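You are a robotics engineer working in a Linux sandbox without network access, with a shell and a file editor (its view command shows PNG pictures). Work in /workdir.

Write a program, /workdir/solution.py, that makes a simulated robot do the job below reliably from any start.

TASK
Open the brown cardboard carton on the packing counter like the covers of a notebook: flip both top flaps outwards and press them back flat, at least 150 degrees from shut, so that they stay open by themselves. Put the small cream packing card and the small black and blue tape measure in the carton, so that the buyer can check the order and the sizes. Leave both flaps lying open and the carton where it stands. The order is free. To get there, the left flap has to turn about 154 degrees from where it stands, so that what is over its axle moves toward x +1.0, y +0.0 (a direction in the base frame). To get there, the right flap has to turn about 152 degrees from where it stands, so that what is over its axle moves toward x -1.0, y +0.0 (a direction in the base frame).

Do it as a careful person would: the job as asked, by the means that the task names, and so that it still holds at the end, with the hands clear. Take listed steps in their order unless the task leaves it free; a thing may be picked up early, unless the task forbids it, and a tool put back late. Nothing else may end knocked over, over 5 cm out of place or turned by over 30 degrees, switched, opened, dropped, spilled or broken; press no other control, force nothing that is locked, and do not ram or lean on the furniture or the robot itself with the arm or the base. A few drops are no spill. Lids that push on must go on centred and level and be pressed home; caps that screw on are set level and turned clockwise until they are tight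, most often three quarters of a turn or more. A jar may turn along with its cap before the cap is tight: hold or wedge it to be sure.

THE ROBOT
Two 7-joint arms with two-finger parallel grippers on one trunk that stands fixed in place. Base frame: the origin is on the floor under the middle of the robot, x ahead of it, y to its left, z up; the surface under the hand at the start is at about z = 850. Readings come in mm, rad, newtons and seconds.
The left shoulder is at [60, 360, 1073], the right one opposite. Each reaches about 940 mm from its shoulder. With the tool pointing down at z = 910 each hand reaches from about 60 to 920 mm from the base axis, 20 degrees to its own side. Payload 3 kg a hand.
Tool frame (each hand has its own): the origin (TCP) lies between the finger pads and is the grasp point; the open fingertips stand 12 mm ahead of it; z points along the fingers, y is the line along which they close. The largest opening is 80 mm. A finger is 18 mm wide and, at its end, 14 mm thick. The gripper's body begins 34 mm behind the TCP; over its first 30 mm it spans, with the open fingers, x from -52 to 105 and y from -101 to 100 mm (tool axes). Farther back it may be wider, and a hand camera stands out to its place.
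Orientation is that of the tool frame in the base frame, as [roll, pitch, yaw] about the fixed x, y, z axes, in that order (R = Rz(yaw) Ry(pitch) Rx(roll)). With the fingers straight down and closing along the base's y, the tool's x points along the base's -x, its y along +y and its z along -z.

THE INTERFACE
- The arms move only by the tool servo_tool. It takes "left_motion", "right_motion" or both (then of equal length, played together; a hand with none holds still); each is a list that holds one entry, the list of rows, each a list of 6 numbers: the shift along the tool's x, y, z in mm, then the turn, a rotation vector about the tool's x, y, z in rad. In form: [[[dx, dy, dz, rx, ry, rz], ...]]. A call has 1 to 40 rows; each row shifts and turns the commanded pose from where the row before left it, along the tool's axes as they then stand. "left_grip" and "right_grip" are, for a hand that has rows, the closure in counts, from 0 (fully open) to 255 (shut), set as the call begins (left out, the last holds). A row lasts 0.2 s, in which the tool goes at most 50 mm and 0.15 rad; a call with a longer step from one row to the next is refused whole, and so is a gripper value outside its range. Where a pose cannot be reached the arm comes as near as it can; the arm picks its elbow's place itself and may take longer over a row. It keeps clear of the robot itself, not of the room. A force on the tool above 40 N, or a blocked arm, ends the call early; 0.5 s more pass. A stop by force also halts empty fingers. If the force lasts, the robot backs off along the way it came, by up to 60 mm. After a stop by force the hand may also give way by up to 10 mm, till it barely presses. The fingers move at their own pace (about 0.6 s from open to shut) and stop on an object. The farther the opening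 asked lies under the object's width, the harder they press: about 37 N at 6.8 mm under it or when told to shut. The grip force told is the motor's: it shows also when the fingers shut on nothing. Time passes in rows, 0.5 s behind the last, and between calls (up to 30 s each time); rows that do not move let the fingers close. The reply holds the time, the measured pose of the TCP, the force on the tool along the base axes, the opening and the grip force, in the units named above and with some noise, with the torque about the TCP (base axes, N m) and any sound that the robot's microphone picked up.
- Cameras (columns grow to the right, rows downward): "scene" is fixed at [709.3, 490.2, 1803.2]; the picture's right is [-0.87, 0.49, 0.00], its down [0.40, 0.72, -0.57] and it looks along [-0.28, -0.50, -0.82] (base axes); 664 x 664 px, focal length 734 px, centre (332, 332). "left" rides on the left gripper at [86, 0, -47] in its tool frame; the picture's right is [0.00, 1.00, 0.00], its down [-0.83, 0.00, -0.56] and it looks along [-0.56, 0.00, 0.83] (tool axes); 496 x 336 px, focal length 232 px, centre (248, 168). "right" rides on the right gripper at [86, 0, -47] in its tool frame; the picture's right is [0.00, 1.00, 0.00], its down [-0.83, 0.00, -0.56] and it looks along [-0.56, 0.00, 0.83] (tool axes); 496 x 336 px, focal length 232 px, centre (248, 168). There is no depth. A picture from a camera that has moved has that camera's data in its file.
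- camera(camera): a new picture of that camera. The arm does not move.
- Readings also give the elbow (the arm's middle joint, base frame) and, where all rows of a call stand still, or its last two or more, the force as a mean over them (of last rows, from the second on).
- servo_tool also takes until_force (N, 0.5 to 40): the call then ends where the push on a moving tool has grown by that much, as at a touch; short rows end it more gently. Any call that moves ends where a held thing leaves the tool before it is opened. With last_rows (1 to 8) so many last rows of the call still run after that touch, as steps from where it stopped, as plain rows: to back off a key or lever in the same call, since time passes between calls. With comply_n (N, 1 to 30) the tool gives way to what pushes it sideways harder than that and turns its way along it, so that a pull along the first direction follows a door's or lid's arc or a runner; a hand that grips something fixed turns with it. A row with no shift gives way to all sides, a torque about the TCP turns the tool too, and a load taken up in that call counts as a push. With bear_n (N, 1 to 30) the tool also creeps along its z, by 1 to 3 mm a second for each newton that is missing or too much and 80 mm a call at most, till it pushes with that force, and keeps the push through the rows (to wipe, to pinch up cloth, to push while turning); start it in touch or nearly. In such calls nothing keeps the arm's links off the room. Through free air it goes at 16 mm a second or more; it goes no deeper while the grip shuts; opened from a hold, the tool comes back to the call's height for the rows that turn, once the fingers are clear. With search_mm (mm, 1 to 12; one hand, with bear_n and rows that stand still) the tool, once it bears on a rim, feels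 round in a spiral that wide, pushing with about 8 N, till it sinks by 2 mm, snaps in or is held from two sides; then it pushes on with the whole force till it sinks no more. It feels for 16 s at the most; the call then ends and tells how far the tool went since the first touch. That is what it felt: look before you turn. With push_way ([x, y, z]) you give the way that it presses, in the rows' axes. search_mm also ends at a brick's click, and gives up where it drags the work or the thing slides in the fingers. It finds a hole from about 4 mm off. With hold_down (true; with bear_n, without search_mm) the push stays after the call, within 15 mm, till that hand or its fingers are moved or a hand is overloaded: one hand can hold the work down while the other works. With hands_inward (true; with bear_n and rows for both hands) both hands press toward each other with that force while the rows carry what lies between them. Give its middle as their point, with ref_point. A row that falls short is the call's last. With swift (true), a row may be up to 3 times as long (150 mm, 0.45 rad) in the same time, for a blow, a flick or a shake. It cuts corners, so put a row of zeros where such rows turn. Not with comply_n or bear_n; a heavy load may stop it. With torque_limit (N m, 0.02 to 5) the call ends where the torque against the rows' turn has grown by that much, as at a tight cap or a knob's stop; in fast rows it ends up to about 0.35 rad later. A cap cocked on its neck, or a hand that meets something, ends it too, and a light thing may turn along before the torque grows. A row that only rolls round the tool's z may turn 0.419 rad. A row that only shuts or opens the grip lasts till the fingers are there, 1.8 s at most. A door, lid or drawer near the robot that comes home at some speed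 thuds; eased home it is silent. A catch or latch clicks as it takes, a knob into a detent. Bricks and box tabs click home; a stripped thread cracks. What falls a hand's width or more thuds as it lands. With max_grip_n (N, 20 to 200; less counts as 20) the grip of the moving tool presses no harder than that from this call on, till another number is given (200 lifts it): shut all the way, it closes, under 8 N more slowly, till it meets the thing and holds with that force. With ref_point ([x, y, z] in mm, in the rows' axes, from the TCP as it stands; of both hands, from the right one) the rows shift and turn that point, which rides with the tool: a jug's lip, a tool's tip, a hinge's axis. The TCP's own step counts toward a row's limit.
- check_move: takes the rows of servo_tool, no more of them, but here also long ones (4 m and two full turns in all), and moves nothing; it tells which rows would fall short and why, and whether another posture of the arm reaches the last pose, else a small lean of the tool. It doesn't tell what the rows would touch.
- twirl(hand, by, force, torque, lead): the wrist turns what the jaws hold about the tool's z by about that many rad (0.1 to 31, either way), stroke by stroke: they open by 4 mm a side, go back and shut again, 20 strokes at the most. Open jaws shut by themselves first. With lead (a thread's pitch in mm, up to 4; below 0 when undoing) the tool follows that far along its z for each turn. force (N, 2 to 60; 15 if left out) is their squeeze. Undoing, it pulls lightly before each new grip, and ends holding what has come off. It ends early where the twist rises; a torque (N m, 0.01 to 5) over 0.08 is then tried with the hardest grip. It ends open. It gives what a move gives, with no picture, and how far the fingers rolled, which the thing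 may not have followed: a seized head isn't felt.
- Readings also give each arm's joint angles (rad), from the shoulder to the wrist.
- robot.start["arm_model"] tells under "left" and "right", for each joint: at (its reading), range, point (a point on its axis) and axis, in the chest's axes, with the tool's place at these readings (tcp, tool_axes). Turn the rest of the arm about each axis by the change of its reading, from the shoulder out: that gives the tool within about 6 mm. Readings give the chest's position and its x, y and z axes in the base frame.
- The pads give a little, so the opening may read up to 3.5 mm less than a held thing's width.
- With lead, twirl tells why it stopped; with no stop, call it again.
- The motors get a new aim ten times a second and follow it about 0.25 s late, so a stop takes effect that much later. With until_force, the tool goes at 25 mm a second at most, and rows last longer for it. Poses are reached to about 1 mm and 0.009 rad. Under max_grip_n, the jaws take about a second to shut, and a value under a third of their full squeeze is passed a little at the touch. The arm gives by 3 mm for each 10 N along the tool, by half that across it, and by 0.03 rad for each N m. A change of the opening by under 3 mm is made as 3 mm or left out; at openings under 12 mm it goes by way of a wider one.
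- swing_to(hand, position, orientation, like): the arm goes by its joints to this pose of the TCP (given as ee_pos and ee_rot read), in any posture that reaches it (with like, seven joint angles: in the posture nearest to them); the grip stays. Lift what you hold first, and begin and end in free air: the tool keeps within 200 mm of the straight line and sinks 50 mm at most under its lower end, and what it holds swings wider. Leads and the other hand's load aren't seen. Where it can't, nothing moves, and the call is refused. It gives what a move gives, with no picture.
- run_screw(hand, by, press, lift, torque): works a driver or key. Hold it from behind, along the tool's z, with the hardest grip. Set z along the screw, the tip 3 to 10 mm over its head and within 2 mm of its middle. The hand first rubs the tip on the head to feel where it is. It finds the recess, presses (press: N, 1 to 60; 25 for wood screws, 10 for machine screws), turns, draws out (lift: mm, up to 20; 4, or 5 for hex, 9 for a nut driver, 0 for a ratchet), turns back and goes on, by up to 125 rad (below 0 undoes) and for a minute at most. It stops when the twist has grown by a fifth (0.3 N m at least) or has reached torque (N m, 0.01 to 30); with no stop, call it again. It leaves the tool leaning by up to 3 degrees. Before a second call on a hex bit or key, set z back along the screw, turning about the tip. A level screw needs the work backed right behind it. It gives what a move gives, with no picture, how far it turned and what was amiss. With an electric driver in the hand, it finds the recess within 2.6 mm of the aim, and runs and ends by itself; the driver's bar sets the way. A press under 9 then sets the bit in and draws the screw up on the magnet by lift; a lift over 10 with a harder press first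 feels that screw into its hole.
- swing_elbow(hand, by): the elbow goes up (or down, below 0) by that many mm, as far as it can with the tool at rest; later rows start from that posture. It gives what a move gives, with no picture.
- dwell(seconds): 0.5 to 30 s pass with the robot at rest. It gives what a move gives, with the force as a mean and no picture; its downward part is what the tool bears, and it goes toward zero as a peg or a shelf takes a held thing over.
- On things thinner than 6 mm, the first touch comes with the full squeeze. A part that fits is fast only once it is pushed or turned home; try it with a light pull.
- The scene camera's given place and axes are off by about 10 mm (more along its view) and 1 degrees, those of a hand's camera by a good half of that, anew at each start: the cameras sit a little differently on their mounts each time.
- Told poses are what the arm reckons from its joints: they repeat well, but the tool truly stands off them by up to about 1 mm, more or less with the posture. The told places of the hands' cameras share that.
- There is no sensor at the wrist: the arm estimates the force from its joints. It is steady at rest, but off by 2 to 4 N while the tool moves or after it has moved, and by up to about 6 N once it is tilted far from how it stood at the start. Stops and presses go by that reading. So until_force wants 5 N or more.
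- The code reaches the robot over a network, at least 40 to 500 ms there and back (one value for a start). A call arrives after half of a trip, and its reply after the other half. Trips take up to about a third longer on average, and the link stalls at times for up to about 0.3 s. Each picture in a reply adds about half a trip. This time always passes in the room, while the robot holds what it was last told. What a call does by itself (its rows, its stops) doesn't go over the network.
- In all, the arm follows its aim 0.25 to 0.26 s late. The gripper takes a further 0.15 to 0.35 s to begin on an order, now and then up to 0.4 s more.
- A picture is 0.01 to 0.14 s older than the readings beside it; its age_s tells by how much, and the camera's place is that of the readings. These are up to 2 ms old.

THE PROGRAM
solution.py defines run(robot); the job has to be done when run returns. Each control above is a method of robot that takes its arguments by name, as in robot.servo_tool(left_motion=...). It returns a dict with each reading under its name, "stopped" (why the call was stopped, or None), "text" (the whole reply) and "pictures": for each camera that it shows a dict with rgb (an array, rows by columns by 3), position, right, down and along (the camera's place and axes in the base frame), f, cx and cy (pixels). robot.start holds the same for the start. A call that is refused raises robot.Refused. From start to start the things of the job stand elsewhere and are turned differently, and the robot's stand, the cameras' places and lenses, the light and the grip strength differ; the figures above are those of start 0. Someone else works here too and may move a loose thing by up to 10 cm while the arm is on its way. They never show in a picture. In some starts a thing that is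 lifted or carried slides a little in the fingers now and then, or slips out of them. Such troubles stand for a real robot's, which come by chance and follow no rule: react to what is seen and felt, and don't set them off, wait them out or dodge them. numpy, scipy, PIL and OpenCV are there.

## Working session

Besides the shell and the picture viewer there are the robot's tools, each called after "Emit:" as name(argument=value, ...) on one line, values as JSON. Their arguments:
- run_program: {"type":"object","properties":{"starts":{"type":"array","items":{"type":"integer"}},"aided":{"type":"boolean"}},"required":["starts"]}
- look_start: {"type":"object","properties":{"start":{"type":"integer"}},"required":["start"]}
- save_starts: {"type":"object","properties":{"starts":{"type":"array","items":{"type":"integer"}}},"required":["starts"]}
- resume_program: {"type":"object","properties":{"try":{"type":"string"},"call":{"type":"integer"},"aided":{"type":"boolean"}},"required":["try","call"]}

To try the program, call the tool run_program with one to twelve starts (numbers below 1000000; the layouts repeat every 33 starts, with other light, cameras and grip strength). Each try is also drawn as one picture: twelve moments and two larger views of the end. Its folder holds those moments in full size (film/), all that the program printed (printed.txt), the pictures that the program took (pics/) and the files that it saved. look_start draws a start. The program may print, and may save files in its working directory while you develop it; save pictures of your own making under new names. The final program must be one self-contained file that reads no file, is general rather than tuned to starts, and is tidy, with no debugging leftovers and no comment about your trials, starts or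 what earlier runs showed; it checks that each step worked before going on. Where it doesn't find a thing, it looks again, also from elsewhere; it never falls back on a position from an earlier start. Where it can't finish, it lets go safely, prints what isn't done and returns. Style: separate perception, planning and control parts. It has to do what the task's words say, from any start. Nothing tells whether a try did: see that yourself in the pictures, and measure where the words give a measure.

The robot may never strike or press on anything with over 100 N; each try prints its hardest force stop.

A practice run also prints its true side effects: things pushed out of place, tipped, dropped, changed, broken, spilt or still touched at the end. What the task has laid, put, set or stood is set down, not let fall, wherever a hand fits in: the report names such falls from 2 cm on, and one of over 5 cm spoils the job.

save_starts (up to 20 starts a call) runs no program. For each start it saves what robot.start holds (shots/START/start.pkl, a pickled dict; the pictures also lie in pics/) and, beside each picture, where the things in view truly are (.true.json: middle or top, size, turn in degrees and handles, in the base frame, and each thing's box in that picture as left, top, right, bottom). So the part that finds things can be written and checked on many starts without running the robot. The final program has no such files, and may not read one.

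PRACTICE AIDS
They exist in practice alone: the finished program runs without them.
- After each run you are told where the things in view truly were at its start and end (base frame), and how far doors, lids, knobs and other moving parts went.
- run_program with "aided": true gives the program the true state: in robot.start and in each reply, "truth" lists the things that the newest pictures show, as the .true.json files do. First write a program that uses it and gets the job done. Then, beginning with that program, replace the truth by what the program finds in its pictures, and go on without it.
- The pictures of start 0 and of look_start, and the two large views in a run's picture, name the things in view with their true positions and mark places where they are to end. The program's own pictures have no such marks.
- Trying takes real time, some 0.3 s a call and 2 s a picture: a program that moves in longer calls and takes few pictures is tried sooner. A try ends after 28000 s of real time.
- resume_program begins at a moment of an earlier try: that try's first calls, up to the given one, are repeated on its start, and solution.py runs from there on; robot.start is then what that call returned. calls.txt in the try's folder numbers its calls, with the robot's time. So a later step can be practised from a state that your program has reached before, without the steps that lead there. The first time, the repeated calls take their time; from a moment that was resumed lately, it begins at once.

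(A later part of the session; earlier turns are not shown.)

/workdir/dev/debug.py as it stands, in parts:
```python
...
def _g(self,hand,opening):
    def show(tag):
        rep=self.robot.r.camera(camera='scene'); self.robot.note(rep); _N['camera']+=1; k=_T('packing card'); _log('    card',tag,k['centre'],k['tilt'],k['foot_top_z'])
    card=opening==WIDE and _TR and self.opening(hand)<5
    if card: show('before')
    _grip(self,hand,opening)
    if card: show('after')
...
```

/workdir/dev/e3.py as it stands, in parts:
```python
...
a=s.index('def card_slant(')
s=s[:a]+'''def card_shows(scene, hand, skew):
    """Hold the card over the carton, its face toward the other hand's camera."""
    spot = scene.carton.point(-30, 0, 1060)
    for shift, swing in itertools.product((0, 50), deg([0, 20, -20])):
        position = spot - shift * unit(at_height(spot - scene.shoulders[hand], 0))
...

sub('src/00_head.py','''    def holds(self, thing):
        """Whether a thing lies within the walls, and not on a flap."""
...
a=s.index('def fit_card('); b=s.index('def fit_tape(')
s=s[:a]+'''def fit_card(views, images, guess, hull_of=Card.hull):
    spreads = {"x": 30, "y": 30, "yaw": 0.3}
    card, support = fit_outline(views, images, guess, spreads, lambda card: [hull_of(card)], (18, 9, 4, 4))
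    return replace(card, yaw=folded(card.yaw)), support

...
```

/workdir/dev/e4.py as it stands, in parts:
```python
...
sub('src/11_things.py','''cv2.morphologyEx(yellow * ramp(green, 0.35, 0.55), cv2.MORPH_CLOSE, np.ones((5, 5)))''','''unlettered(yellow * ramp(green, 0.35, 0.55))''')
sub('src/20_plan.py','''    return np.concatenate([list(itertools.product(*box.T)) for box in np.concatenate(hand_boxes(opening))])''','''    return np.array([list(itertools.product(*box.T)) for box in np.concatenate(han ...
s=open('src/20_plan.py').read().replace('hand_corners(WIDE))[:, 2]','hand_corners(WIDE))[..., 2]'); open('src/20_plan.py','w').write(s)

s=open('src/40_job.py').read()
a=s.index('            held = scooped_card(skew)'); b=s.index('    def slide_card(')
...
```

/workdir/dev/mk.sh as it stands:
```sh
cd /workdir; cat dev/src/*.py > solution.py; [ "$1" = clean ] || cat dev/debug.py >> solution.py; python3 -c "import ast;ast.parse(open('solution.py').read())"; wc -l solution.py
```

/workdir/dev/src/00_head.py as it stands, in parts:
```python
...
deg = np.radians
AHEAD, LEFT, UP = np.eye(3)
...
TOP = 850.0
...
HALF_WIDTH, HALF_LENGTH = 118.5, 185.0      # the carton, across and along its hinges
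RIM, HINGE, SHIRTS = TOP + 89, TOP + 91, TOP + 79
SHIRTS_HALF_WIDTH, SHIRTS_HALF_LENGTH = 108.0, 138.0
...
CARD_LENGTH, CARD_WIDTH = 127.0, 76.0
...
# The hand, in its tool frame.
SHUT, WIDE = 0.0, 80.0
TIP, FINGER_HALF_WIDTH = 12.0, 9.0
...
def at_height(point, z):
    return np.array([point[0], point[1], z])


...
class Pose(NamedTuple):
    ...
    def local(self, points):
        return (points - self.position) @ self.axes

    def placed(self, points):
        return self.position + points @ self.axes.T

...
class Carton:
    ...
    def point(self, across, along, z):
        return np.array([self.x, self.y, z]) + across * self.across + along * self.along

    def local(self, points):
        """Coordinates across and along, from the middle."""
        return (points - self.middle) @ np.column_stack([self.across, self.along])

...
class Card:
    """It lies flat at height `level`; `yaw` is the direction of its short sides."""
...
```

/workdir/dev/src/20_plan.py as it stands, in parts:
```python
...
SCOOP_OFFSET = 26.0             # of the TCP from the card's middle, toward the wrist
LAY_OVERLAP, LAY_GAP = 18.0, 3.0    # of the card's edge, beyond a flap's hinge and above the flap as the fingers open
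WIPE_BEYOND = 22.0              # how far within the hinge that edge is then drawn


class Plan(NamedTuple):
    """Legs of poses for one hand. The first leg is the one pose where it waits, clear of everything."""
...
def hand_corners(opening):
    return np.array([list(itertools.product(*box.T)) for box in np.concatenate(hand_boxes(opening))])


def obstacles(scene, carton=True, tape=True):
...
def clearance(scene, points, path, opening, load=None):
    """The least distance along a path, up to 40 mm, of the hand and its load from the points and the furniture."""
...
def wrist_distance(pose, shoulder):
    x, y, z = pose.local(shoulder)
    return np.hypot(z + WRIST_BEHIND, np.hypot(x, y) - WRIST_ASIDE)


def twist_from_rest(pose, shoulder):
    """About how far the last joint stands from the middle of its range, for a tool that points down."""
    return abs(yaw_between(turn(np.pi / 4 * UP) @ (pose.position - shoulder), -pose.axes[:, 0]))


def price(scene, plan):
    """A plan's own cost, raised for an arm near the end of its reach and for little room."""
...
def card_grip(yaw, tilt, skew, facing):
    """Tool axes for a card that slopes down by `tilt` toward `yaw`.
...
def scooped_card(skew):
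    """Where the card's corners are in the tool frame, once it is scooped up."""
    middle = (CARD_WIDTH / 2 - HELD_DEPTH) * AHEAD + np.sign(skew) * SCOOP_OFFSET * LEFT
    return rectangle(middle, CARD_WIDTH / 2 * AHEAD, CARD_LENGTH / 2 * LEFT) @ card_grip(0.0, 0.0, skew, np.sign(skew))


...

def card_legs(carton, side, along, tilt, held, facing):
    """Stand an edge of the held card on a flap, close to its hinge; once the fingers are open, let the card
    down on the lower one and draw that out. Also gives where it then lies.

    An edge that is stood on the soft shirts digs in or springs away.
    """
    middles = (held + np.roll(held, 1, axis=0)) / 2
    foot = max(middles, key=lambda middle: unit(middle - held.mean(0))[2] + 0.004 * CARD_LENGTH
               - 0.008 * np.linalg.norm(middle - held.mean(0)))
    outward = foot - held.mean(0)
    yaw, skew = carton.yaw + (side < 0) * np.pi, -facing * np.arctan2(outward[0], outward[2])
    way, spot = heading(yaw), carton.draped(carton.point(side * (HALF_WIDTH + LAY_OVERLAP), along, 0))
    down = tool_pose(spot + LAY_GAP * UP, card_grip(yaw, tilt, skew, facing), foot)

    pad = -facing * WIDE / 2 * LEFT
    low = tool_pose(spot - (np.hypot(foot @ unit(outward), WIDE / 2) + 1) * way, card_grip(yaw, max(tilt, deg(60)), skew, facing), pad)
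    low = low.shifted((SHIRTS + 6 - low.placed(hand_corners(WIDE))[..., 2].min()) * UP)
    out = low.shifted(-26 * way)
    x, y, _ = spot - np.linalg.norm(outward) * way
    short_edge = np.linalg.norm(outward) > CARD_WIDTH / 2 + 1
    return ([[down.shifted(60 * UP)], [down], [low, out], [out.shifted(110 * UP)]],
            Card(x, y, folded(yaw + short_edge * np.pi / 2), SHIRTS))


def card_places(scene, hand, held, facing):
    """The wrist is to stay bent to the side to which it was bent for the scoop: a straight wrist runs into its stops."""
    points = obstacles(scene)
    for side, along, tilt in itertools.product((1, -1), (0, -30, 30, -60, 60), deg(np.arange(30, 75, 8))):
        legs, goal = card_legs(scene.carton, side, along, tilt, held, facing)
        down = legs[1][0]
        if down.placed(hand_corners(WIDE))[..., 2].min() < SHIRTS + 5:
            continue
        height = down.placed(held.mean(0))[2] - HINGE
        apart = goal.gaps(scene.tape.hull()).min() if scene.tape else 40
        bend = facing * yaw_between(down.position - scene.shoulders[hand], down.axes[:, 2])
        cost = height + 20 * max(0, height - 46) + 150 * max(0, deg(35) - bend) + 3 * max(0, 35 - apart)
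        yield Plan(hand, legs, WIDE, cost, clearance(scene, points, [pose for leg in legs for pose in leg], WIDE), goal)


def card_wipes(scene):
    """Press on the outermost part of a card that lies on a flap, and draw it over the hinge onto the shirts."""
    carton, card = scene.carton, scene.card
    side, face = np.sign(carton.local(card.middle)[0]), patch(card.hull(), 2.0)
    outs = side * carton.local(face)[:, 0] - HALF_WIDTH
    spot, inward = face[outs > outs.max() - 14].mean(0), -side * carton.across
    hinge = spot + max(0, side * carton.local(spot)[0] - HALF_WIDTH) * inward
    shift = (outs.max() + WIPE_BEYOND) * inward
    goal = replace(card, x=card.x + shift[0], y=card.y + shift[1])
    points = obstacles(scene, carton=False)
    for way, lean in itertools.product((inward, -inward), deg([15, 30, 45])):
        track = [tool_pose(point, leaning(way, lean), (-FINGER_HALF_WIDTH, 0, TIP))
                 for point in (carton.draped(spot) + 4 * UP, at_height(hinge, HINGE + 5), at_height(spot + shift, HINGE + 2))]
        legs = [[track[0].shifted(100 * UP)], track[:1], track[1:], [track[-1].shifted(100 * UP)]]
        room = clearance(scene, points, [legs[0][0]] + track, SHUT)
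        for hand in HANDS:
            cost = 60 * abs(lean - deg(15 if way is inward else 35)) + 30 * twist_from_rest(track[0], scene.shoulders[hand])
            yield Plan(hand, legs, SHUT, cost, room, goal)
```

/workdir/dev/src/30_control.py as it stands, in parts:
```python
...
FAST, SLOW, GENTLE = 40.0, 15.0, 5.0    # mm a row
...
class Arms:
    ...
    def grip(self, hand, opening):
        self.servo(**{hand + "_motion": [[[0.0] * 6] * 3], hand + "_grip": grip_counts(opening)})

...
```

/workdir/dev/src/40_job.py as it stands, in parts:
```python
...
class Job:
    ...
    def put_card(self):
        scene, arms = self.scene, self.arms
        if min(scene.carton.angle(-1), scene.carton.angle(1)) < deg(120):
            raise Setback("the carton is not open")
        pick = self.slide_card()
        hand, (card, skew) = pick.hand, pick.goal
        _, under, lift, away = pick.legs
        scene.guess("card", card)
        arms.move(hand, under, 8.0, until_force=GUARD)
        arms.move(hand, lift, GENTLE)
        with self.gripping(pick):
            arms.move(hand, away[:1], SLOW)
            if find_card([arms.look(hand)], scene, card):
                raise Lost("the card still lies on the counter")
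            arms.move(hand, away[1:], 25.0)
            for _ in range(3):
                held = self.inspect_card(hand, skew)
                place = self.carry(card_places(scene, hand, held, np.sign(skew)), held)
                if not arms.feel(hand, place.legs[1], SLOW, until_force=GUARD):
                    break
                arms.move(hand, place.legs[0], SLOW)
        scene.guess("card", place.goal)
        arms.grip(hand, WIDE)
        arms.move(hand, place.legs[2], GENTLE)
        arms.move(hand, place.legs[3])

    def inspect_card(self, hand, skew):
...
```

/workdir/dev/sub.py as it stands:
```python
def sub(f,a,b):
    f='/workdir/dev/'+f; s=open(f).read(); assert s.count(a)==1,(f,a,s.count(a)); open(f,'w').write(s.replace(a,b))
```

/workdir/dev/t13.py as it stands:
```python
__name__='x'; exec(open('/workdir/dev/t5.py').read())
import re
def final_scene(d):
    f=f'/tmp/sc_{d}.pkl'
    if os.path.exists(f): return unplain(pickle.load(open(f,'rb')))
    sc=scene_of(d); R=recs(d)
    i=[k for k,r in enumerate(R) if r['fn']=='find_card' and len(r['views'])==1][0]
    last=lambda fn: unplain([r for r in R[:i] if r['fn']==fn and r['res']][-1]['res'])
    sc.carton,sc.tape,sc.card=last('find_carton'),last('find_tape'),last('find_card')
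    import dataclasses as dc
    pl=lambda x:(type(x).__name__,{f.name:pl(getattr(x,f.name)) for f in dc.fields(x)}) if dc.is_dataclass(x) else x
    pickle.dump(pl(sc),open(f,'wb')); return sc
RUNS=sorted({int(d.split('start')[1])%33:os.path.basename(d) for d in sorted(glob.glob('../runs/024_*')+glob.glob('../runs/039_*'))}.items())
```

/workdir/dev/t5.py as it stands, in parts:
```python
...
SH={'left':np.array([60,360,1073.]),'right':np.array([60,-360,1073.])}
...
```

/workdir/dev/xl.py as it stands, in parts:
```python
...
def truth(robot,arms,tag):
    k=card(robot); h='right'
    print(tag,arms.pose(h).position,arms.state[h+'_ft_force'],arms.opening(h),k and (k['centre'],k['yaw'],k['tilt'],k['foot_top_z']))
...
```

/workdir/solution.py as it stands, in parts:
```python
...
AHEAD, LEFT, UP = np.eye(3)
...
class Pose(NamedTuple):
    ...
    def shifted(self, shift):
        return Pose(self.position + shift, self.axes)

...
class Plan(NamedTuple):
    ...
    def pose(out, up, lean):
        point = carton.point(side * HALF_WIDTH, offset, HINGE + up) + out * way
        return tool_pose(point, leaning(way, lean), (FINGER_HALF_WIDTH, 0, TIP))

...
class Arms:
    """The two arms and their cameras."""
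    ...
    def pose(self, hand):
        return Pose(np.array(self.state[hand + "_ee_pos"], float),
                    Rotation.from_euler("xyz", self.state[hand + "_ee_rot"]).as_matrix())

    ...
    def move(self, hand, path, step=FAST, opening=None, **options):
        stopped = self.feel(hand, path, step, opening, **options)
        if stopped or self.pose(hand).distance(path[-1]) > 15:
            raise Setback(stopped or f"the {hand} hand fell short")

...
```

Emit:
run_program(starts=[16,12,22,25], aided=true)

```text
start 16: the program ran to its end; ended at 363 s after 275 calls; force stops 0; side effects: none; picture: runs/043_start16/film.png
truly, at the start (base frame, mm): left flap middle [641.0, 60.0, 952.0], turned to 10.8 degrees (shut 0.0, open 170.0); right flap middle [517.0, 59.0, 954.0], turned to 12.9 degrees (shut 0.0, open 170.0); packing card middle [460.0, -270.0, 850.0], turned -90.0 degrees; unsealed red-marked Brivenn t-shirt carton middle [579.0, 59.0, 895.0], turned -180.0 degrees; tape measure middle [406.0, 470.0, 883.0], turned 2.0 degrees; lid middle [850.0, 250.0, 1060.0], turned -90.0 degrees; rubber stamp middle [630.0, -180.0, 889.0], turned -90.0 degrees; bagged t-shirt middle [577.0, 57.0, 917.0]; bagged t-shirt middle [578.0, 60.0, 892.0]; water bottle middle [850.0, 250.0, 956.0], turned -90.0 degrees; bagged t-shirt middle [579.0, 62.0, 867.0]; tumbler middle [850.0, 370.0, 896.0], turned -90.0 degrees; ink pad middle [810.0, -170.0, 858.0], turned -90.0 degrees
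truly, at the end (base frame, mm): left flap middle [750.0, 62.0, 951.0], turned to 170.0 degrees (shut 0.0, open 170.0); right flap middle [400.0, 56.0, 955.0], turned to 166.1 degrees (shut 0.0, open 170.0); packing card middle [659.0, -15.0, 927.0], turned -91.0 degrees; unsealed red-marked Brivenn t-shirt carton middle [575.0, 59.0, 895.0], turned -179.0 degrees; tape measure middle [516.0, 164.0, 962.0], turned 2.0 degrees; lid middle [850.0, 250.0, 1060.0], turned -90.0 degrees; rubber stamp middle [630.0, -180.0, 889.0], turned -90.0 degrees
truly, parts that move: left flap turns from 0 (shut) to 170 (open) degrees: 10.8 at the start, 10.8 to 170 on the way, 170 at the end; right flap turns from 0 (shut) to 170 (open) degrees: 12.9 at the start, -0 to 166.1 on the way, 166.1 at the end; cash box key turns from 0 (shut) to 90 (open) degrees: 0 at the start, 0 to 0 on the way, 0 at the end; cash box lid turns from 0 (shut) to 105 (open) degrees: -0 at the start, -0 to -0 on the way, -0 at the end; top packing counter drawer slides from 0 (shut) to 488 (open) mm: 0 at the start, 0 to 0 on the way, 0 at the end
put the card in: the card is not in sight
put the card in: the card is not in sight
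put the card in: there is no room for the hand, or no arm reaches
put the card in: there is no room for the hand, or no arm reaches
put the card in: there is no room for the hand, or no arm reaches
put the card in: there is no room for the hand, or no arm reaches
put the card in: there is no room for the hand, or no arm reaches
Not done: put the card in

start 12: the program ran to its end; ended at 660 s after 449 calls; force stops 0; side effects: dust cloth was pushed out of place; picture: runs/043_start12/film.png
truly, at the start (base frame, mm): left flap middle [684.0, -97.0, 952.0], turned to 10.8 degrees (shut 0.0, open 170.0); right flap middle [642.0, 20.0, 954.0], turned to 12.9 degrees (shut 0.0, open 170.0); packing card middle [560.0, -470.0, 850.0], turned -90.0 degrees; unsealed red-marked Brivenn t-shirt carton middle [663.0, -39.0, 895.0], turned 110.0 degrees; tape measure middle [706.0, 213.0, 883.0], turned 3.0 degrees; bagged t-shirt middle [660.0, -38.0, 917.0]
truly, at the end (base frame, mm): left flap middle [725.0, -203.0, 953.0], turned to 168.3 degrees (shut 0.0, open 170.0); right flap middle [603.0, 126.0, 951.0], turned to 170.0 degrees (shut 0.0, open 170.0); packing card middle [600.0, -3.0, 920.0], turned 22.0 degrees; unsealed red-marked Brivenn t-shirt carton middle [664.0, -39.0, 895.0], turned 110.0 degrees; tape measure middle [606.0, -125.0, 961.0], turned 20.0 degrees
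truly, parts that move: left flap turns from 0 (shut) to 170 (open) degrees: 10.8 at the start, 10.8 to 168.3 on the way, 168.3 at the end; right flap turns from 0 (shut) to 170 (open) degrees: 12.9 at the start, 1 to 170 on the way, 170 at the end; top packing counter drawer slides from 0 (shut) to 488 (open) mm: 0 at the start, 0 to 0 on the way, 0 at the end; cash box key turns from 0 (shut) to 90 (open) degrees: 0 at the start, 0 to 0 on the way, 0 at the end; cash box lid turns from 0 (shut) to 105 (open) degrees: -0 at the start, -0 to -0 on the way, -0 at the end; iron heat dial turns from 0 (shut) to 270 (open) degrees: 0 at the start, 0 to 0 on the way, 0 at the end; desk fan speed dial turns from 0 (shut) to 120 (open) degrees: 0 at the start, 0 to 0 on the way, 0 at the end; desk fan vanes turns from 0 (shut) to 180 (open) degrees: 0 at the start, 0 to 0 on the way, 0 at the end
put the tape measure in: it has slipped out of the fingers
wipe the card in: the card is not where it was
put the card in: the card is not where it was
put the card in: the card is not in sight
put the card in: the card did not come to the edge
put the card in: the card is not in sight
put the card in: the card is not in sight
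put the card in: the card is not in sight
put the card in: the card is not in sight
Not done: put the card in

start 22: the program ran to its end; ended at 454 s after 333 calls; force stops 0; side effects: none; picture: runs/043_start22/film.png
truly, at the start (base frame, mm): left flap middle [668.0, 114.0, 952.0], turned to 10.8 degrees (shut 0.0, open 170.0); right flap middle [552.0, 159.0, 954.0], turned to 12.9 degrees (shut 0.0, open 170.0); packing card middle [460.0, -370.0, 850.0], turned -90.0 degrees; unsealed red-marked Brivenn t-shirt carton middle [610.0, 136.0, 895.0], turned 159.0 degrees; tape measure middle [384.0, 333.0, 883.0], turned 132.0 degrees; bagged t-shirt middle [607.0, 135.0, 917.0]; bagged t-shirt middle [609.0, 137.0, 892.0]; bagged t-shirt middle [611.0, 139.0, 867.0]; lid middle [850.0, 150.0, 1060.0], turned -90.0 degrees
truly, at the end (base frame, mm): left flap middle [771.0, 71.0, 954.0], turned to 167.3 degrees (shut 0.0, open 170.0); right flap middle [447.0, 203.0, 956.0], turned to 165.2 degrees (shut 0.0, open 170.0); packing card middle [666.0, 29.0, 932.0], turned -110.0 degrees; unsealed red-marked Brivenn t-shirt carton middle [609.0, 137.0, 895.0], turned 158.0 degrees; tape measure middle [706.0, 211.0, 961.0], turned 159.0 degrees; rubber stamp middle [630.0, -280.0, 889.0], turned -90.0 degrees
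truly, parts that move: left flap turns from 0 (shut) to 170 (open) degrees: 10.8 at the start, 10.8 to 167.3 on the way, 167.3 at the end; right flap turns from 0 (shut) to 170 (open) degrees: 12.9 at the start, -0 to 165.2 on the way, 165.2 at the end; iron heat dial turns from 0 (shut) to 270 (open) degrees: 0 at the start, 0 to 0 on the way, 0 at the end; top packing counter drawer slides from 0 (shut) to 488 (open) mm: 0 at the start, 0 to 0 on the way, 0 at the end; cash box key turns from 0 (shut) to 90 (open) degrees: 0 at the start, 0 to 0 on the way, 0 at the end; cash box lid turns from 0 (shut) to 105 (open) degrees: -0 at the start, -0 to -0 on the way, -0 at the end
put the card in: the card is not where it was
put the card in: the card is not in sight
put the card in: the card is not in sight
put the card in: the card is not in sight
put the card in: the card is not in sight
put the card in: the card is not in sight
put the card in: the card is not in sight
Not done: put the card in

start 25: the program ran to its end; ended at 585 s after 429 calls; force stops 0; side effects: dust cloth was pushed out of place; picture: runs/043_start25/film.png
truly, at the start (base frame, mm): left flap middle [723.0, 22.0, 952.0], turned to 10.8 degrees (shut 0.0, open 170.0); right flap middle [689.0, -98.0, 954.0], turned to 12.9 degrees (shut 0.0, open 170.0); packing card middle [610.0, -420.0, 850.0], turned -90.0 degrees; unsealed red-marked Brivenn t-shirt carton middle [706.0, -38.0, 895.0], turned -106.0 degrees; tape measure middle [812.0, 323.0, 883.0], turned 135.0 degrees; bagged t-shirt middle [707.0, -40.0, 917.0]; bagged t-shirt middle [705.0, -38.0, 892.0]; bagged t-shirt middle [703.0, -37.0, 867.0]; rubber stamp middle [780.0, -330.0, 889.0],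 turned -90.0 degrees
truly, at the end (base frame, mm): left flap middle [755.0, 132.0, 951.0], turned to 170.0 degrees (shut 0.0, open 170.0); right flap middle [656.0, -205.0, 953.0], turned to 168.3 degrees (shut 0.0, open 170.0); packing card middle [707.0, 76.0, 939.0], turned -17.0 degrees; unsealed red-marked Brivenn t-shirt carton middle [705.0, -37.0, 895.0], turned -106.0 degrees; tape measure middle [641.0, 40.0, 961.0], turned 164.0 degrees
truly, parts that move: left flap turns from 0 (shut) to 170 (open) degrees: 10.8 at the start, 2.9 to 170 on the way, 170 at the end; right flap turns from 0 (shut) to 170 (open) degrees: 12.9 at the start, 12.9 to 168.3 on the way, 168.3 at the end; top packing counter drawer slides from 0 (shut) to 488 (open) mm: 0 at the start, 0 to 0 on the way, 0 at the end; cash box key turns from 0 (shut) to 90 (open) degrees: 0 at the start, 0 to 0 on the way, 0 at the end; iron heat dial turns from 0 (shut) to 270 (open) degrees: 0 at the start, 0 to 0 on the way, 0 at the end; cash box lid turns from 0 (shut) to 105 (open) degrees: -0 at the start, -0 to -0 on the way, -0 at the end; desk fan speed dial turns from 0 (shut) to 120 (open) degrees: 0 at the start, 0 to 0 on the way, 0 at the end; left packing counter door turns from 0 (shut) to 108 (open) degrees: 0 at the start, 0 to 0 on the way, 0 at the end
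put the card in: the card is not in sight
put the card in: the card is not in sight
put the card in: the card is not where it was
put the card in: the card did not come to the edge
put the card in: the card is not in sight
put the card in: the card is not in sight
put the card in: the card is not in sight
Not done: put the card in
```

```bash
cd /workdir; for s in 16 12 22 25; do echo == $s; awk '/held seen/{p=1} p' runs/043_start$s/log.txt | grep -v "find_carton\|find_tape" | sed 's/q \[.*ez [0-9.]*//' | head -34 | cut -c1-150 | grep -v "w 80.1\|w 79.9\|w 80.0"; done; python3 - <<'E'
from PIL import Image
import glob
W=Image.new('RGB',(1400,350))
for i,s in enumerate((16,12,22,25)):
    f=sorted(glob.glob(f'runs/043_start{s}/film/*.png'))[-1]; m=Image.open(f); print(m.size); W.paste(m.resize((350,350)),(350*i,0))
W.save('pics/a.png')
E
```

```text
== 16
    [24] held seen [ 577.4   54.  1044. ] 1020.8 true ([578.0, 52.0, 1045.0], 1021.0)
    plan right [ 665.8   25.3 1057.2] z [0.56, -0.61, -0.57] cost 36 room 6 open 80 0.6s
      #105 162.6 r 10 [ 666.4   25.8 1057. ] F [-0.1, -1.3, -0.4] w 0.2  
      #106 165.7 r 4 [666.   25.4 997.8] F [-0.6, -2.2, 0.8] w 0.2  
    card before [684.0, 0.0, 978.0] 46 [950.0, 1007.0]
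    card after [673.0, 0.0, 957.0] 19 [945.0, 970.0]
    card out [685.0, -14.0, 940.0] 15 [929.0, 951.0]
    card out [684.0, -14.0, 940.0] 15 [929.0, 951.0]
      #112 176.3 l 6 [ 489.6  356.4 1294.6] F [-0.6, 0.3, 1.0] w 0.0  
      #115 182.1 r 3 [ 491.1 -236.9 1293.9] F [1.7, 0.1, -0.4] w 0.0  
take_stock
    [27] find_card 2 [690.3 -12.1 929.5] 3  err [  6.3   1.9 -10.5  -0.8] 0.0s
wipe_card
    plan right [ 725.   -14.6 1067.5] z [0.5, 0.01, -0.87] cost 62 room 34 open 0 0.3s
      #119 188.1 r 22 [ 725.8  -15.6 1068.3] F [1.9, -0.6, -2.1] w 0.0  
    [28] find_card 1 [682.8 -11.7 929.5] 4  err [ -1.2   2.3 -10.5   0.3] 0.0s
    plan right [ 718.2  -16.4 1066. ] z [0.5, 0.01, -0.87] cost 62 room 40 open 0 0.3s
      #122 189.6 r 1 [ 718.4  -16.2 1066.2] F [2.2, 0.5, -2.5] w 0.0  
      #123 191.0 r 4 [718.6 -16.1 980.8] F [1.7, -0.1, -2.0] w 0.0  
      #124 192.3 r 3 [717.6 -17.1 966.1] F [2.4, 0.0, -0.7] w 0.0  
      #125 194.2 r 6 [717.8 -17.  962.2] F [1.2, -1.2, 5.3] w 0.0  
      #126 196.3 r 7 [666.  -17.4 948.3] F [2.4, -0.5, -1.5] w 0.0  
      #127 198.0 r 5 [ 665.7  -17.  1057.1] F [0.6, -0.2, -0.4] w 0.0  
      #129 203.3 r 22 [ 491.  -236.4 1296.7] F [2.0, -0.3, 0.7] w 0.0  
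take_stock
    [31] find_card 2 None 0.1s
      #132 206.9 r 8 [ 550.    46.1 1222.3] F [2.5, -1.8, 1.0] w 0.0  
    [32] find_card 9 None 0.9s
      #146 224.9 r 8 [ 548.8  -71.2 1222.7] F [2.8, 0.4, 0.1] w 0.0  
== 12
    [35] held seen [ 615.5    1.  1045.5] 1021.3 true ([615.0, -2.0, 1047.0], 1023.0)
    plan right [ 629.8   46.7 1057.6] z [-0.63, 0.43, -0.65] cost 36 room 18 open 80 0.7s
      #143 219.0 r 16 [ 629.5   46.5 1057.3] F [-1.7, -0.5, 3.2] w 0.3  
      #144 222.1 r 4 [629.9  46.2 997.3] F [-1.7, -1.0, 2.9] w 0.3  
    card before [601.0, 56.0, 979.0] 46 [950.0, 1008.0]
    card after [605.0, 46.0, 959.0] 18 [946.0, 971.0]
    card out [579.0, 72.0, 946.0] 15 [932.0, 960.0]
    card out [579.0, 72.0, 946.0] 15 [932.0, 960.0]
      #150 233.4 l 6 [ 530.4  261.1 1297.5] F [0.3, 1.9, 0.3] w 0.0  
      #153 239.1 r 3 [ 531.4 -334.8 1296.9] F [-0.7, 0.9, -0.3] w 0.0  
take_stock
    [38] find_card 2 [578.7  74.  929.5] -84  err [ -0.3   2.  -16.5  -0.6] 0.1s
wipe_card
    plan left [ 530.5  104.3 1076.1] z [-0.18, 0.47, -0.87] cost 50 room 5 open 0 1.3s
      #157 244.6 l 10 [ 530.9  105.  1075.6] F [0.6, 2.9, 0.2] w 0.0  
    [39] find_card 1 [579.9  73.  929.5] -83  err [  0.9   1.  -16.5  -0.2] 0.0s
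    plan left [ 532.2  103.1 1075.6] z [-0.18, 0.47, -0.87] cost 50 room 6 open 0 0.4s
      #160 246.2 l 1 [ 531.9  102.7 1075.8] F [0.3, 2.2, 0.1] w 0.0  
      #161 247.8 l 4 [531.1 103.1 991. ] F [0.6, 0.4, 0.3] w 0.0  
      #162 249.3 l 4 [533.1 103.6 975.1] F [1.4, 1.8, 0.5] w 0.0  
      #163 251.3 l 6 [532.8 102.7 967. ] F [0.1, 2.7, 7.6] w 0.0  
      #164 254.4 l 12 [562.3  21.7 948. ] F [-0.2, 3.0, -0.8] w 0.0  
      #165 256.1 l 5 [ 563.8   21.3 1057.8] F [-1.4, 1.8, -0.1] w 0.0  
      #167 260.0 l 14 [ 528.6  259.8 1299. ] F [0.7, 0.0, -0.2] w 0.0  
take_stock
    [42] find_card 2 [573.9  53.8 929.5] -74  err [ -0.1   0.8 -12.5   0.6] 0.1s
wipe_card
    plan left [ 552.    84.5 1066.6] z [-0.18, 0.47, -0.87] cost 50 room 26 open 0 0.9s
      #171 264.4 l 10 [ 552.4   84.6 1066.7] F [-0.2, 2.2, 0.3] w 0.0  
== 22
    [30] held seen [ 614.3  146.8 1042.3] 1019.0 true ([614.0, 144.0, 1044.0], 1021.0)
    plan right [ 678.    69.7 1059.3] z [0.39, -0.66, -0.64] cost 37 room 35 open 80 0.7s
      #123 196.6 r 14 [ 678.5   69.6 1058.9] F [-3.0, 3.0, 2.0] w 0.3  
      #124 199.7 r 4 [677.1  69.5 999.4] F [-5.8, 1.4, 1.3] w 0.3  
    card before [685.0, 39.0, 980.0] 46 [952.0, 1008.0]
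    card after [674.0, 43.0, 959.0] 20 [945.0, 972.0]
    card out [675.0, 27.0, 939.0] 14 [929.0, 948.0]
    card out [675.0, 27.0, 939.0] 14 [929.0, 948.0]
      #130 211.2 l 6 [ 524.8  434.  1294.8] F [0.1, 0.7, 0.4] w 0.0  
      #133 217.1 r 3 [ 525.3 -158.9 1295.3] F [-1.4, -1.1, -0.7] w 0.0  
take_stock
    [33] find_card 2 [676.2  25.8 929.5] -22  err [ 1.2 -1.2 -9.5 -0.3] 0.0s
wipe_card
    plan right [ 706.7   13.3 1066.2] z [0.46, -0.19, -0.87] cost 49 room 40 open 0 0.3s
      #137 222.4 r 18 [ 706.3   14.2 1066.7] F [-2.8, 0.7, 3.6] w 0.0  
    [34] find_card 1 [674.9  27.7 929.5] -22  err [-0.1  0.7 -9.5 -0.3] 0.0s
    plan right [ 705.4   15.1 1065.7] z [0.46, -0.19, -0.87] cost 48 room 40 open 0 0.3s
      #140 224.0 r 1 [ 705.9   14.9 1065.3] F [-3.1, 0.7, 2.7] w 0.0  
      #141 225.6 r 4 [705.2  14.8 980.4] F [-4.3, 1.1, 1.5] w 0.0  
      #142 226.9 r 3 [705.   15.1 965.8] F [-3.5, -0.5, 1.8] w 0.0  
      #143 228.9 r 6 [705.2  15.1 961.4] F [-3.1, 0.5, 5.8] w 0.0  
      #144 231.0 r 7 [664.2  31.6 951.7] F [-3.4, 1.0, 2.2] w 0.0  
      #145 232.7 r 5 [ 664.1   32.  1057.7] F [-3.0, 0.8, 2.6] w 0.0  
      #147 237.2 r 18 [ 521.7 -159.  1293.1] F [-1.6, 0.1, 0.0] w 0.0  
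take_stock
    [37] find_card 2 None 0.1s
      #150 241.1 r 8 [ 545.6   59.9 1235.2] F [-2.2, -0.9, 0.1] w 0.0  
    [38] find_card 9 None 0.4s
      #164 257.7 r 8 [ 549.8  -15.  1222.2] F [-0.4, -0.7, -1.7] w 0.0  
== 25
    [31] held seen [ 706.3  -27.9 1044.6] 1020.5 true ([706.0, -32.0, 1046.0], 1022.0)
    plan right [ 729.7   47.7 1058.7] z [-0.25, 0.72, -0.64] cost 187 room 11 open 80 0.7s
      #132 190.9 r 10 [ 728.6   48.5 1058.4] F [-0.9, -0.6, 4.5] w 0.2  
      #133 194.8 r 4 [730.9  48.5 998.8] F [-0.4, 0.3, 4.6] w 0.2  
    card before [712.0, 75.0, 978.0] 46 [950.0, 1007.0]
      #134 197.1 r 3 [730.9  48.5 999. ] F [-0.3, 0.3, 4.7] w 79.8  
    card after [710.0, 74.0, 958.0] 14 [947.0, 969.0]
      #135 199.7 r 8 [702.9  57.4 975.1] F [-3.2, -1.6, 3.1] w 79.8  
    card out [707.0, 77.0, 940.0] 14 [929.0, 952.0]
      #136 201.8 r 6 [695.1  33.  975.5] F [-2.0, 1.8, 4.2] w 79.8  
    card out [707.0, 77.0, 941.0] 14 [929.0, 952.0]
      #137 203.4 r 3 [ 694.    33.5 1085.1] F [-2.7, -2.0, 3.1] w 79.8  
      #139 205.6 l 6 [ 534.   260.7 1300.7] F [1.0, -0.9, 2.5] w 0.0  
      #141 209.2 r 14 [ 532.6 -335.5 1301. ] F [0.3, 2.2, 3.9] w 79.8  
      #142 211.5 r 3 [ 532.4 -335.2 1300.5] F [0.3, 1.9, 3.2] w 0.0  
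take_stock
    [34] find_card 2 [708.1  77.6 929.5] 67  err [  1.1   0.6 -11.5  -0.3] 0.0s
wipe_card
    plan left [ 701.1  119.7 1067.8] z [-0.2, -0.68, -0.71] cost 57 room 4 open 0 0.8s
      #146 218.1 l 22 [ 701.8  119.6 1067.8] F [-0.7, 0.3, 0.7] w 0.0  
    [35] find_card 1 [707.6  77.  929.5] 67  err [  0.6   0.  -11.5  -0.3] 0.0s
    plan left [ 700.7  119.2 1067.7] z [-0.2, -0.68, -0.71] cost 57 room 4 open 0 0.3s
      #149 219.5 l 1 [ 700.4  119.3 1067.5] F [0.2, -0.2, 0.5] w 0.0  
      #150 221.0 l 4 [700.3 118.5 982.7] F [-0.1, -0.8, 1.0] w 0.0  
      #151 222.5 l 4 [701.1 119.8 968.1] F [-0.4, -0.6, 1.3] w 0.0  
      #152 224.4 l 6 [700.9 119.2 963.3] F [-0.4, -0.9, 4.5] w 0.0  
      #153 226.7 l 8 [683.3  62.5 954.1] F [0.8, 0.2, 2.3] w 0.0  
      #154 228.4 l 5 [ 683.8   63.8 1057.1] F [-0.1, 0.5, -1.8] w 0.0  
      #156 233.7 l 22 [ 533.6  262.2 1299.5] F [0.5, -0.7, 0.3] w 0.0  
take_stock
    [38] find_card 2 [707.8  77.1 929.5] 73  err [  0.8  -0.9 -10.5   0.1] 0.1s
wipe_card
    plan left [ 715.7  110.2 1065. ] z [-0.2, -0.68, -0.71] cost 57 room 7 open 0 1.0s
      #160 240.5 l 22 [ 715.8  110.8 1064.7] F [-0.3, -0.2, 0.5] w 0.0  
(640, 400)
(640, 400)
(640, 400)
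(640, 400)
```

```bash
cd /workdir; python3 - <<'E'
from PIL import Image
import glob
W=Image.new('RGB',(992,672))
for i,s in enumerate((16,12,22,25)):
    f=sorted(glob.glob(f'runs/043_start{s}/pics/*_right.png'))[-1]; W.paste(Image.open(f),(496*(i%2),336*(i//2)))
W.save('pics/a.png')
E
grep -h "find_card" runs/043_start12/log.txt runs/043_start25/log.txt runs/043_start16/log.txt | awk '{ if ($5+0>300 || $5+0<-600) print }' | head -5
```

```text
    [2] find_card 12 [ 561.3 -469.6  850.5] -0  err [ 1.3  0.4  0.5 -0.1] 0.7s
    [6] find_card 2 [ 562.4 -470.4  850.5] 1  err [ 2.4 -0.4  0.5  0.5] 0.0s
    [11] find_card 2 [ 562.1 -469.9  850.5] 0  err [2.1 0.1 0.5 0.4] 0.0s
    [16] find_card 2 [ 561.2 -470.1  850.5] -1  err [ 1.2 -0.1  0.5 -0.9] 0.0s
    [20] find_card 2 [ 561.9 -469.8  850.5] 0  err [1.9 0.2 0.5 0.2] 0.0s
```

View /workdir/pics/a.png

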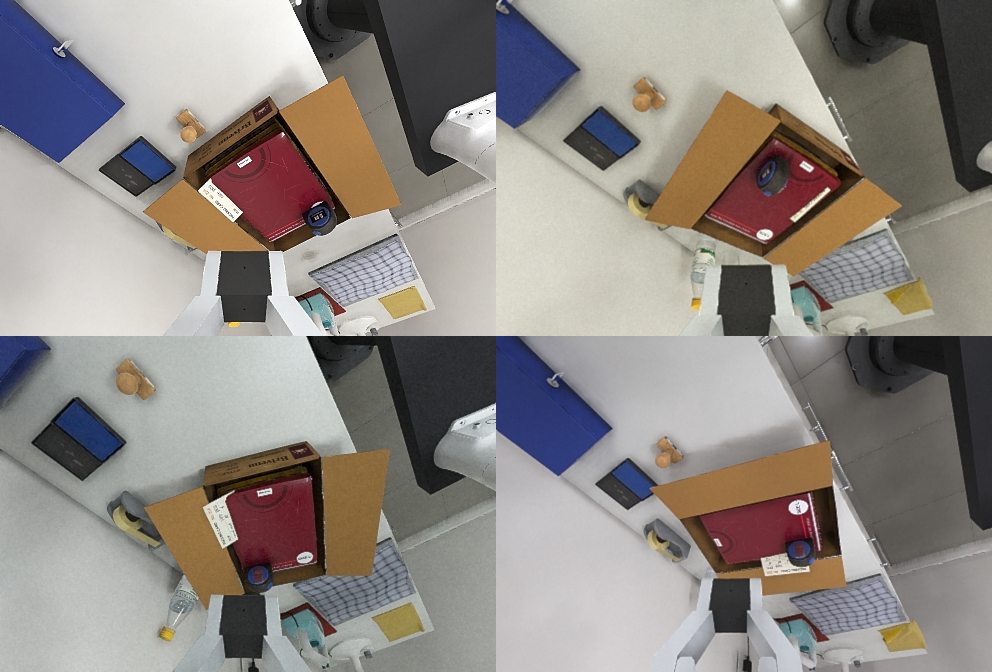

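```bash
cd /workdir/dev; sed -n 104,116p ../runs/043_start16/calls.txt | cut -c1-120; cat > x1.py <<'E'
def run(robot):
    arms=Arms(robot); h='right'; truth(robot,arms,'0')
    for i in range(8):
        arms.move(h,[arms.pose(h).shifted(-5*AHEAD)],5.0); truth(robot,arms,i)
E
cat src/*.py xl.py x1.py > ../solution.py
```

```text
104 159.9 s check_move
105 162.6 s servo_tool
106 165.7 s servo_tool
107 165.9 s camera
108 168.1 s servo_tool
109 168.2 s camera
110 170.4 s servo_tool
111 170.6 s camera
112 172.6 s servo_tool
113 172.8 s camera
114 174.2 s servo_tool
115 174.4 s check_move
116 176.3 s servo_tool
```

Emit:
resume_program(try="043_start16", call=108, aided=true)

```text
start 16: the program ran to its end; ended at 179 s after 17 calls; force stops 0; side effects: none; picture: runs/044_start16/film.png
truly, at the start (base frame, mm): left flap middle [641.0, 60.0, 952.0], turned to 10.8 degrees (shut 0.0, open 170.0); right flap middle [517.0, 59.0, 954.0], turned to 12.9 degrees (shut 0.0, open 170.0); packing card middle [460.0, -270.0, 850.0], turned -90.0 degrees; unsealed red-marked Brivenn t-shirt carton middle [579.0, 59.0, 895.0], turned -180.0 degrees; tape measure middle [406.0, 470.0, 883.0], turned 2.0 degrees; lid middle [850.0, 250.0, 1060.0], turned -90.0 degrees; rubber stamp middle [630.0, -180.0, 889.0], turned -90.0 degrees; bagged t-shirt middle [577.0, 57.0, 917.0]; bagged t-shirt middle [578.0, 60.0, 892.0]; water bottle middle [850.0, 250.0, 956.0], turned -90.0 degrees; bagged t-shirt middle [579.0, 62.0, 867.0]; tumbler middle [850.0, 370.0, 896.0], turned -90.0 degrees; ink pad middle [810.0, -170.0, 858.0], turned -90.0 degrees
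truly, at the end (base frame, mm): left flap middle [750.0, 62.0, 951.0], turned to 170.0 degrees (shut 0.0, open 170.0); right flap middle [400.0, 56.0, 955.0], turned to 165.9 degrees (shut 0.0, open 170.0); packing card middle [681.0, 3.0, 940.0], turned -97.0 degrees; unsealed red-marked Brivenn t-shirt carton middle [575.0, 59.0, 895.0], turned -179.0 degrees; tape measure middle [516.0, 164.0, 962.0], turned 2.0 degrees; bagged t-shirt middle [573.0, 57.0, 917.0]; bagged t-shirt middle [575.0, 60.0, 892.0]; bagged t-shirt middle [576.0, 62.0, 867.0]; rubber stamp middle [630.0, -180.0, 889.0], turned -90.0 degrees; tape dispenser middle [860.0, 30.0, 886.0], turned -90.0 degrees; ink pad middle [810.0, -170.0, 858.0], turned -90.0 degrees; water bottle middle [850.0, 250.0, 956.0], turned -90.0 degrees; lid middle [850.0, 250.0, 1060.0], turned -90.0 degrees; tumbler middle [850.0, 370.0, 896.0], turned -90.0 degrees
truly, parts that move: left flap turns from 0 (shut) to 170 (open) degrees: 10.8 at the start, 10.8 to 170 on the way, 170 at the end; right flap turns from 0 (shut) to 170 (open) degrees: 12.9 at the start, -0 to 165.9 on the way, 165.9 at the end; cash box key turns from 0 (shut) to 90 (open) degrees: 0 at the start, 0 to 0 on the way, 0 at the end; cash box lid turns from 0 (shut) to 105 (open) degrees: -0 at the start, -0 to -0 on the way, -0 at the end
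0 [665.9  25.4 997.1] [-0.5, -2.2, 0.9] 80.0 ([673.0, 0.0, 957.0], -89.0, 19, [945.0, 970.0])
0 [661.3  25.7 996.9] [0.0, -2.8, 1.1] 80.0 ([681.0, 3.0, 940.0], -97.0, 13, [929.0, 950.0])
1 [655.4  25.1 997. ] [0.6, -2.3, 0.5] 80.0 ([681.0, 3.0, 940.0], -97.0, 13, [929.0, 950.0])
2 [650.8  25.6 996.6] [0.9, -2.7, 0.1] 80.0 ([681.0, 3.0, 940.0], -97.0, 13, [929.0, 950.0])
3 [645.8  25.6 996.9] [1.3, -2.9, -0.2] 80.0 ([681.0, 3.0, 940.0], -97.0, 13, [929.0, 950.0])
4 [640.8  25.5 997.3] [0.2, -2.4, -0.1] 80.0 ([681.0, 3.0, 940.0], -97.0, 13, [929.0, 950.0])
5 [635.9  25.3 996.8] [0.6, -1.6, 0.0] 80.0 ([681.0, 3.0, 940.0], -97.0, 13, [929.0, 950.0])
6 [630.6  25.4 997.3] [0.9, -1.7, -0.4] 80.0 ([681.0, 3.0, 940.0], -97.0, 13, [929.0, 950.0])
7 [625.8  25.9 996.9] [1.0, -1.3, 0.2] 80.0 ([681.0, 3.0, 940.0], -97.0, 13, [929.0, 950.0])
```

```bash
cd /workdir/dev; cp -r src old/src_043; cat > e5.py <<'E'
from sub import sub
s=open('src/20_plan.py').read()
a=s.index('def card_legs('); b=s.index('def card_wipes(')
s=s[:a]+'''def card_places(scene, hand, held, facing):
    """Stand the held card on the carton's floor, between the shirts and an end wall, and leave it leaning on that wall.

    On the soft shirts, an edge of it would dig in or spring away.
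    """
    carton, points = scene.carton, obstacles(scene)
    for end, inward, across in itertools.product((-1, 1), (True, False), (0, -30, 30)):
        yaw = carton.yaw + end * (-1 if inward else 1) * np.pi / 2
        spot = carton.point(across, end * STAND_PLACE, 0)
        for skew in deg(np.arange(-60, 61, 5)):
            axes = card_grip(yaw, STAND_TILT, skew, facing)
            corners = held @ axes.T
            middle = corners.mean(0)
            height = middle[2] - corners[:, 2].min()
            down = Pose(at_height(spot - (middle @ carton.across) * carton.across, FLOOR + STAND_GAP - corners[:, 2].min()), axes)
            if down.placed(hand_corners(AJAR))[:-6, :, 2].min() < HINGE + 7 or height > CARD_LENGTH / 2 + 4:
                continue
            legs = [[down.shifted(110 * UP)], [down], [down.shifted(100 * UP)]]
            room = clearance(scene, points, [legs[0][0], down], AJAR)
            cost = 5 * (height - CARD_WIDTH / 2) + 60 * (not inward) + 0.3 * abs(across) + 20 * twist_from_rest(down, scene.shoulders[hand])
            yield Plan(hand, legs, AJAR, cost, room, Card(*spot[:2], carton.yaw + np.pi / 2, FLOOR))


'''+s[b:]
s=s.replace('''LAY_OVERLAP, LAY_GAP = 18.0, 3.0    # of the card's edge, beyond a flap's hinge and above the flap as the fingers open
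WIPE_BEYOND = 22.0              # how far within the hinge that edge is then drawn
''','''STAND_PLACE, STAND_TILT, STAND_GAP = 157.0, deg(84), 3.0    # as the card is let go: along the carton, and over its floor
WIPE_BEYOND = 8.0               # how far within a flap's hinge a card that lies on it is drawn
''')
open('src/20_plan.py','w').write(s)
sub('src/00_head.py','RIM, HINGE, SHIRTS = TOP + 89, TOP + 91, TOP + 79','FLOOR, SHIRTS, RIM, HINGE = TOP + 3, TOP + 79, TOP + 89, TOP + 91')
sub('src/00_head.py','SHUT, WIDE = 0.0, 80.0','SHUT, AJAR, WIDE = 0.0, 13.0, 80.0')
sub('src/40_job.py','''        arms.grip(hand, WIDE)
        arms.move(hand, place.legs[2], GENTLE)
        arms.move(hand, place.legs[3])
''','''        arms.grip(hand, AJAR)
        arms.move(hand, place.legs[2], SLOW)
''')
sub('debug.py','card=opening==WIDE and','card=opening==AJAR and')
E
python3 e5.py; sh mk.sh; cat > t20.py <<'E'
exec(open('/workdir/dev/t13.py').read())
for s,d in RUNS+[(s,f'042_start{s}') for s in (16,18,20,21,22,24)]:
    sc=final_scene(d); out=f'{s:2d} {sc.carton.x:.0f} {sc.carton.y:4.0f} {np.degrees(sc.carton.yaw):3.0f}'; t0=time.time()
    for sk in (40,-30,-46):
        ps=sorted((p for p in card_places(sc,'right',scooped_card(deg(sk)),np.sign(sk)) if p.room>0),key=lambda p:price(sc,p))
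        p=ps[0]; dn=p.legs[1][0]
        out+=' | %4.0f r%2.0f z%3.0f %4.0f %4.0f %s w%.0f'%(p.cost,p.room,dn.position[2],*sc.carton.local(p.goal.middle),'in ' if (dn.axes[:,2]@sc.carton.along)*sc.carton.local(p.goal.middle)[1]<0 else 'out',max(wrist_distance(q,SH['right']) for q in p.path))
    print(out,'%.1f'%(time.time()-t0))
E
python3 t20.py
```

```text
1751 solution.py
 0 520  101  -1 |  101 r 6 z944   -0 -157 in  w582 |  108 r 7 z944   -0 -157 in  w425 |  112 r 6 z946   -0 -157 in  w383 1.8
 1 536  106   3 |   99 r 6 z944   -0 -157 in  w610 |  110 r 7 z944   -0 -157 in  w446 |  114 r 6 z946   -0 -157 in  w402 1.7
 2 512   52   0 |   99 r 6 z944   -0 -157 in  w560 |  110 r 7 z944   -0 -157 in  w395 |  114 r 6 z946   -0 -157 in  w350 1.8
 3 600   59   3 |   97 r 6 z944   -0 -157 in  w651 |  113 r 7 z944   -0 -157 in  w476 |  116 r 6 z946   -0 -157 in  w429 1.9
 4 534   61  -3 |  100 r 6 z944   -0 -157 in  w569 |  109 r 7 z944   -0 -157 in  w410 |  113 r 6 z946   -0 -157 in  w368 1.3
 5 580   31  37 |  115 r 7 z950  -30 -157 in  w681 |  104 r 6 z944  -30  157 in  w664 |  129 r 6 z946   -0 -157 in  w494 1.1
 6 631   81  77 |  162 r 7 z950   30  157 in  w516 |   81 r 7 z944    0  157 in  w636 |  107 r 8 z951    0  157 in  w669 0.8
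 7 590   88 -20 |  107 r 6 z944   -0 -157 in  w565 |  102 r 7 z944   -0 -157 in  w449 |  106 r 6 z946   -0 -157 in  w420 0.8
 8 447   74 -46 |  122 r 6 z944    0 -157 in  w359 |   86 r 7 z944    0 -157 in  w376 |   90 r 6 z946    0 -157 in  w388 0.7
 9 510  140  19 |  139 r 7 z950   30  157 in  w667 |  115 r 7 z944   -0 -157 in  w480 |  119 r 6 z946   -0 -157 in  w431 0.8
10 671  -34  -3 |   95 r 6 z944   -0 -157 in  w674 |  114 r 7 z944   -0 -157 in  w494 |  118 r 6 z946   -0 -157 in  w446 0.8
11 567   25 -59 |  122 r 6 z944   -0 -157 in  w404 |   86 r 7 z944   -0 -157 in  w427 |   90 r 6 z946   -0 -157 in  w440 0.7
12 663  -37 -69 |  155 r 7 z950  -30 -157 in  w449 |   85 r 7 z944   -0 -157 in  w474 |   89 r 6 z946   -0 -157 in  w488 1.1
13 576   17  14 |   92 r 6 z944    0 -157 in  w653 |  118 r 7 z944    0 -157 in  w466 |  122 r 6 z946    0 -157 in  w415 1.1
14 645   38  12 |  123 r 7 z950  -30 -157 in  w668 |  117 r 7 z944   -0 -157 in  w530 |  121 r 6 z946   -0 -157 in  w480 1.7
15 466  -50  -1 |   96 r 6 z944   -0 -157 in  w489 |  113 r 7 z944   -0 -157 in  w315 |  138 r 8 z951   -0 -157 in  w286 1.5
23 698   42 -61 |  153 r 7 z950  -30 -157 in  w517 |   87 r 7 z944    0 -157 in  w529 |   91 r 6 z946    0 -157 in  w538 0.8
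25 707  -39  74 |  136 r 6 z944    0  157 in  w461 |   86 r 6 z944  -30  157 in  w585 |  112 r 8 z951  -30  157 in  w615 0.8
16 575   60   1 |   98 r 6 z944    0 -157 in  w622 |  112 r 7 z944    0 -157 in  w451 |  115 r 6 z946    0 -157 in  w406 1.4
18 611    6  -2 |   97 r 6 z944   -0 -157 in  w628 |  113 r 7 z944   -0 -157 in  w454 |  116 r 6 z946   -0 -157 in  w407 2.0
20 512  104  17 |   94 r 6 z944   -0 -157 in  w641 |  115 r 7 z944   -0 -157 in  w459 |  119 r 6 z946   -0 -157 in  w409 1.1
21 559   77  17 |   93 r 6 z944   -0 -157 in  w670 |  117 r 7 z944   -0 -157 in  w485 |  121 r 6 z946   -0 -157 in  w434 0.8
22 607  138 -22 |  109 r 6 z944   -0 -157 in  w594 |  100 r 7 z944   -0 -157 in  w491 |  104 r 6 z946   -0 -157 in  w466 0.9
24 627   37  -3 |   98 r 6 z944   -0 -157 in  w649 |  112 r 7 z944   -0 -157 in  w478 |  115 r 6 z946   -0 -157 in  w432 2.0
```

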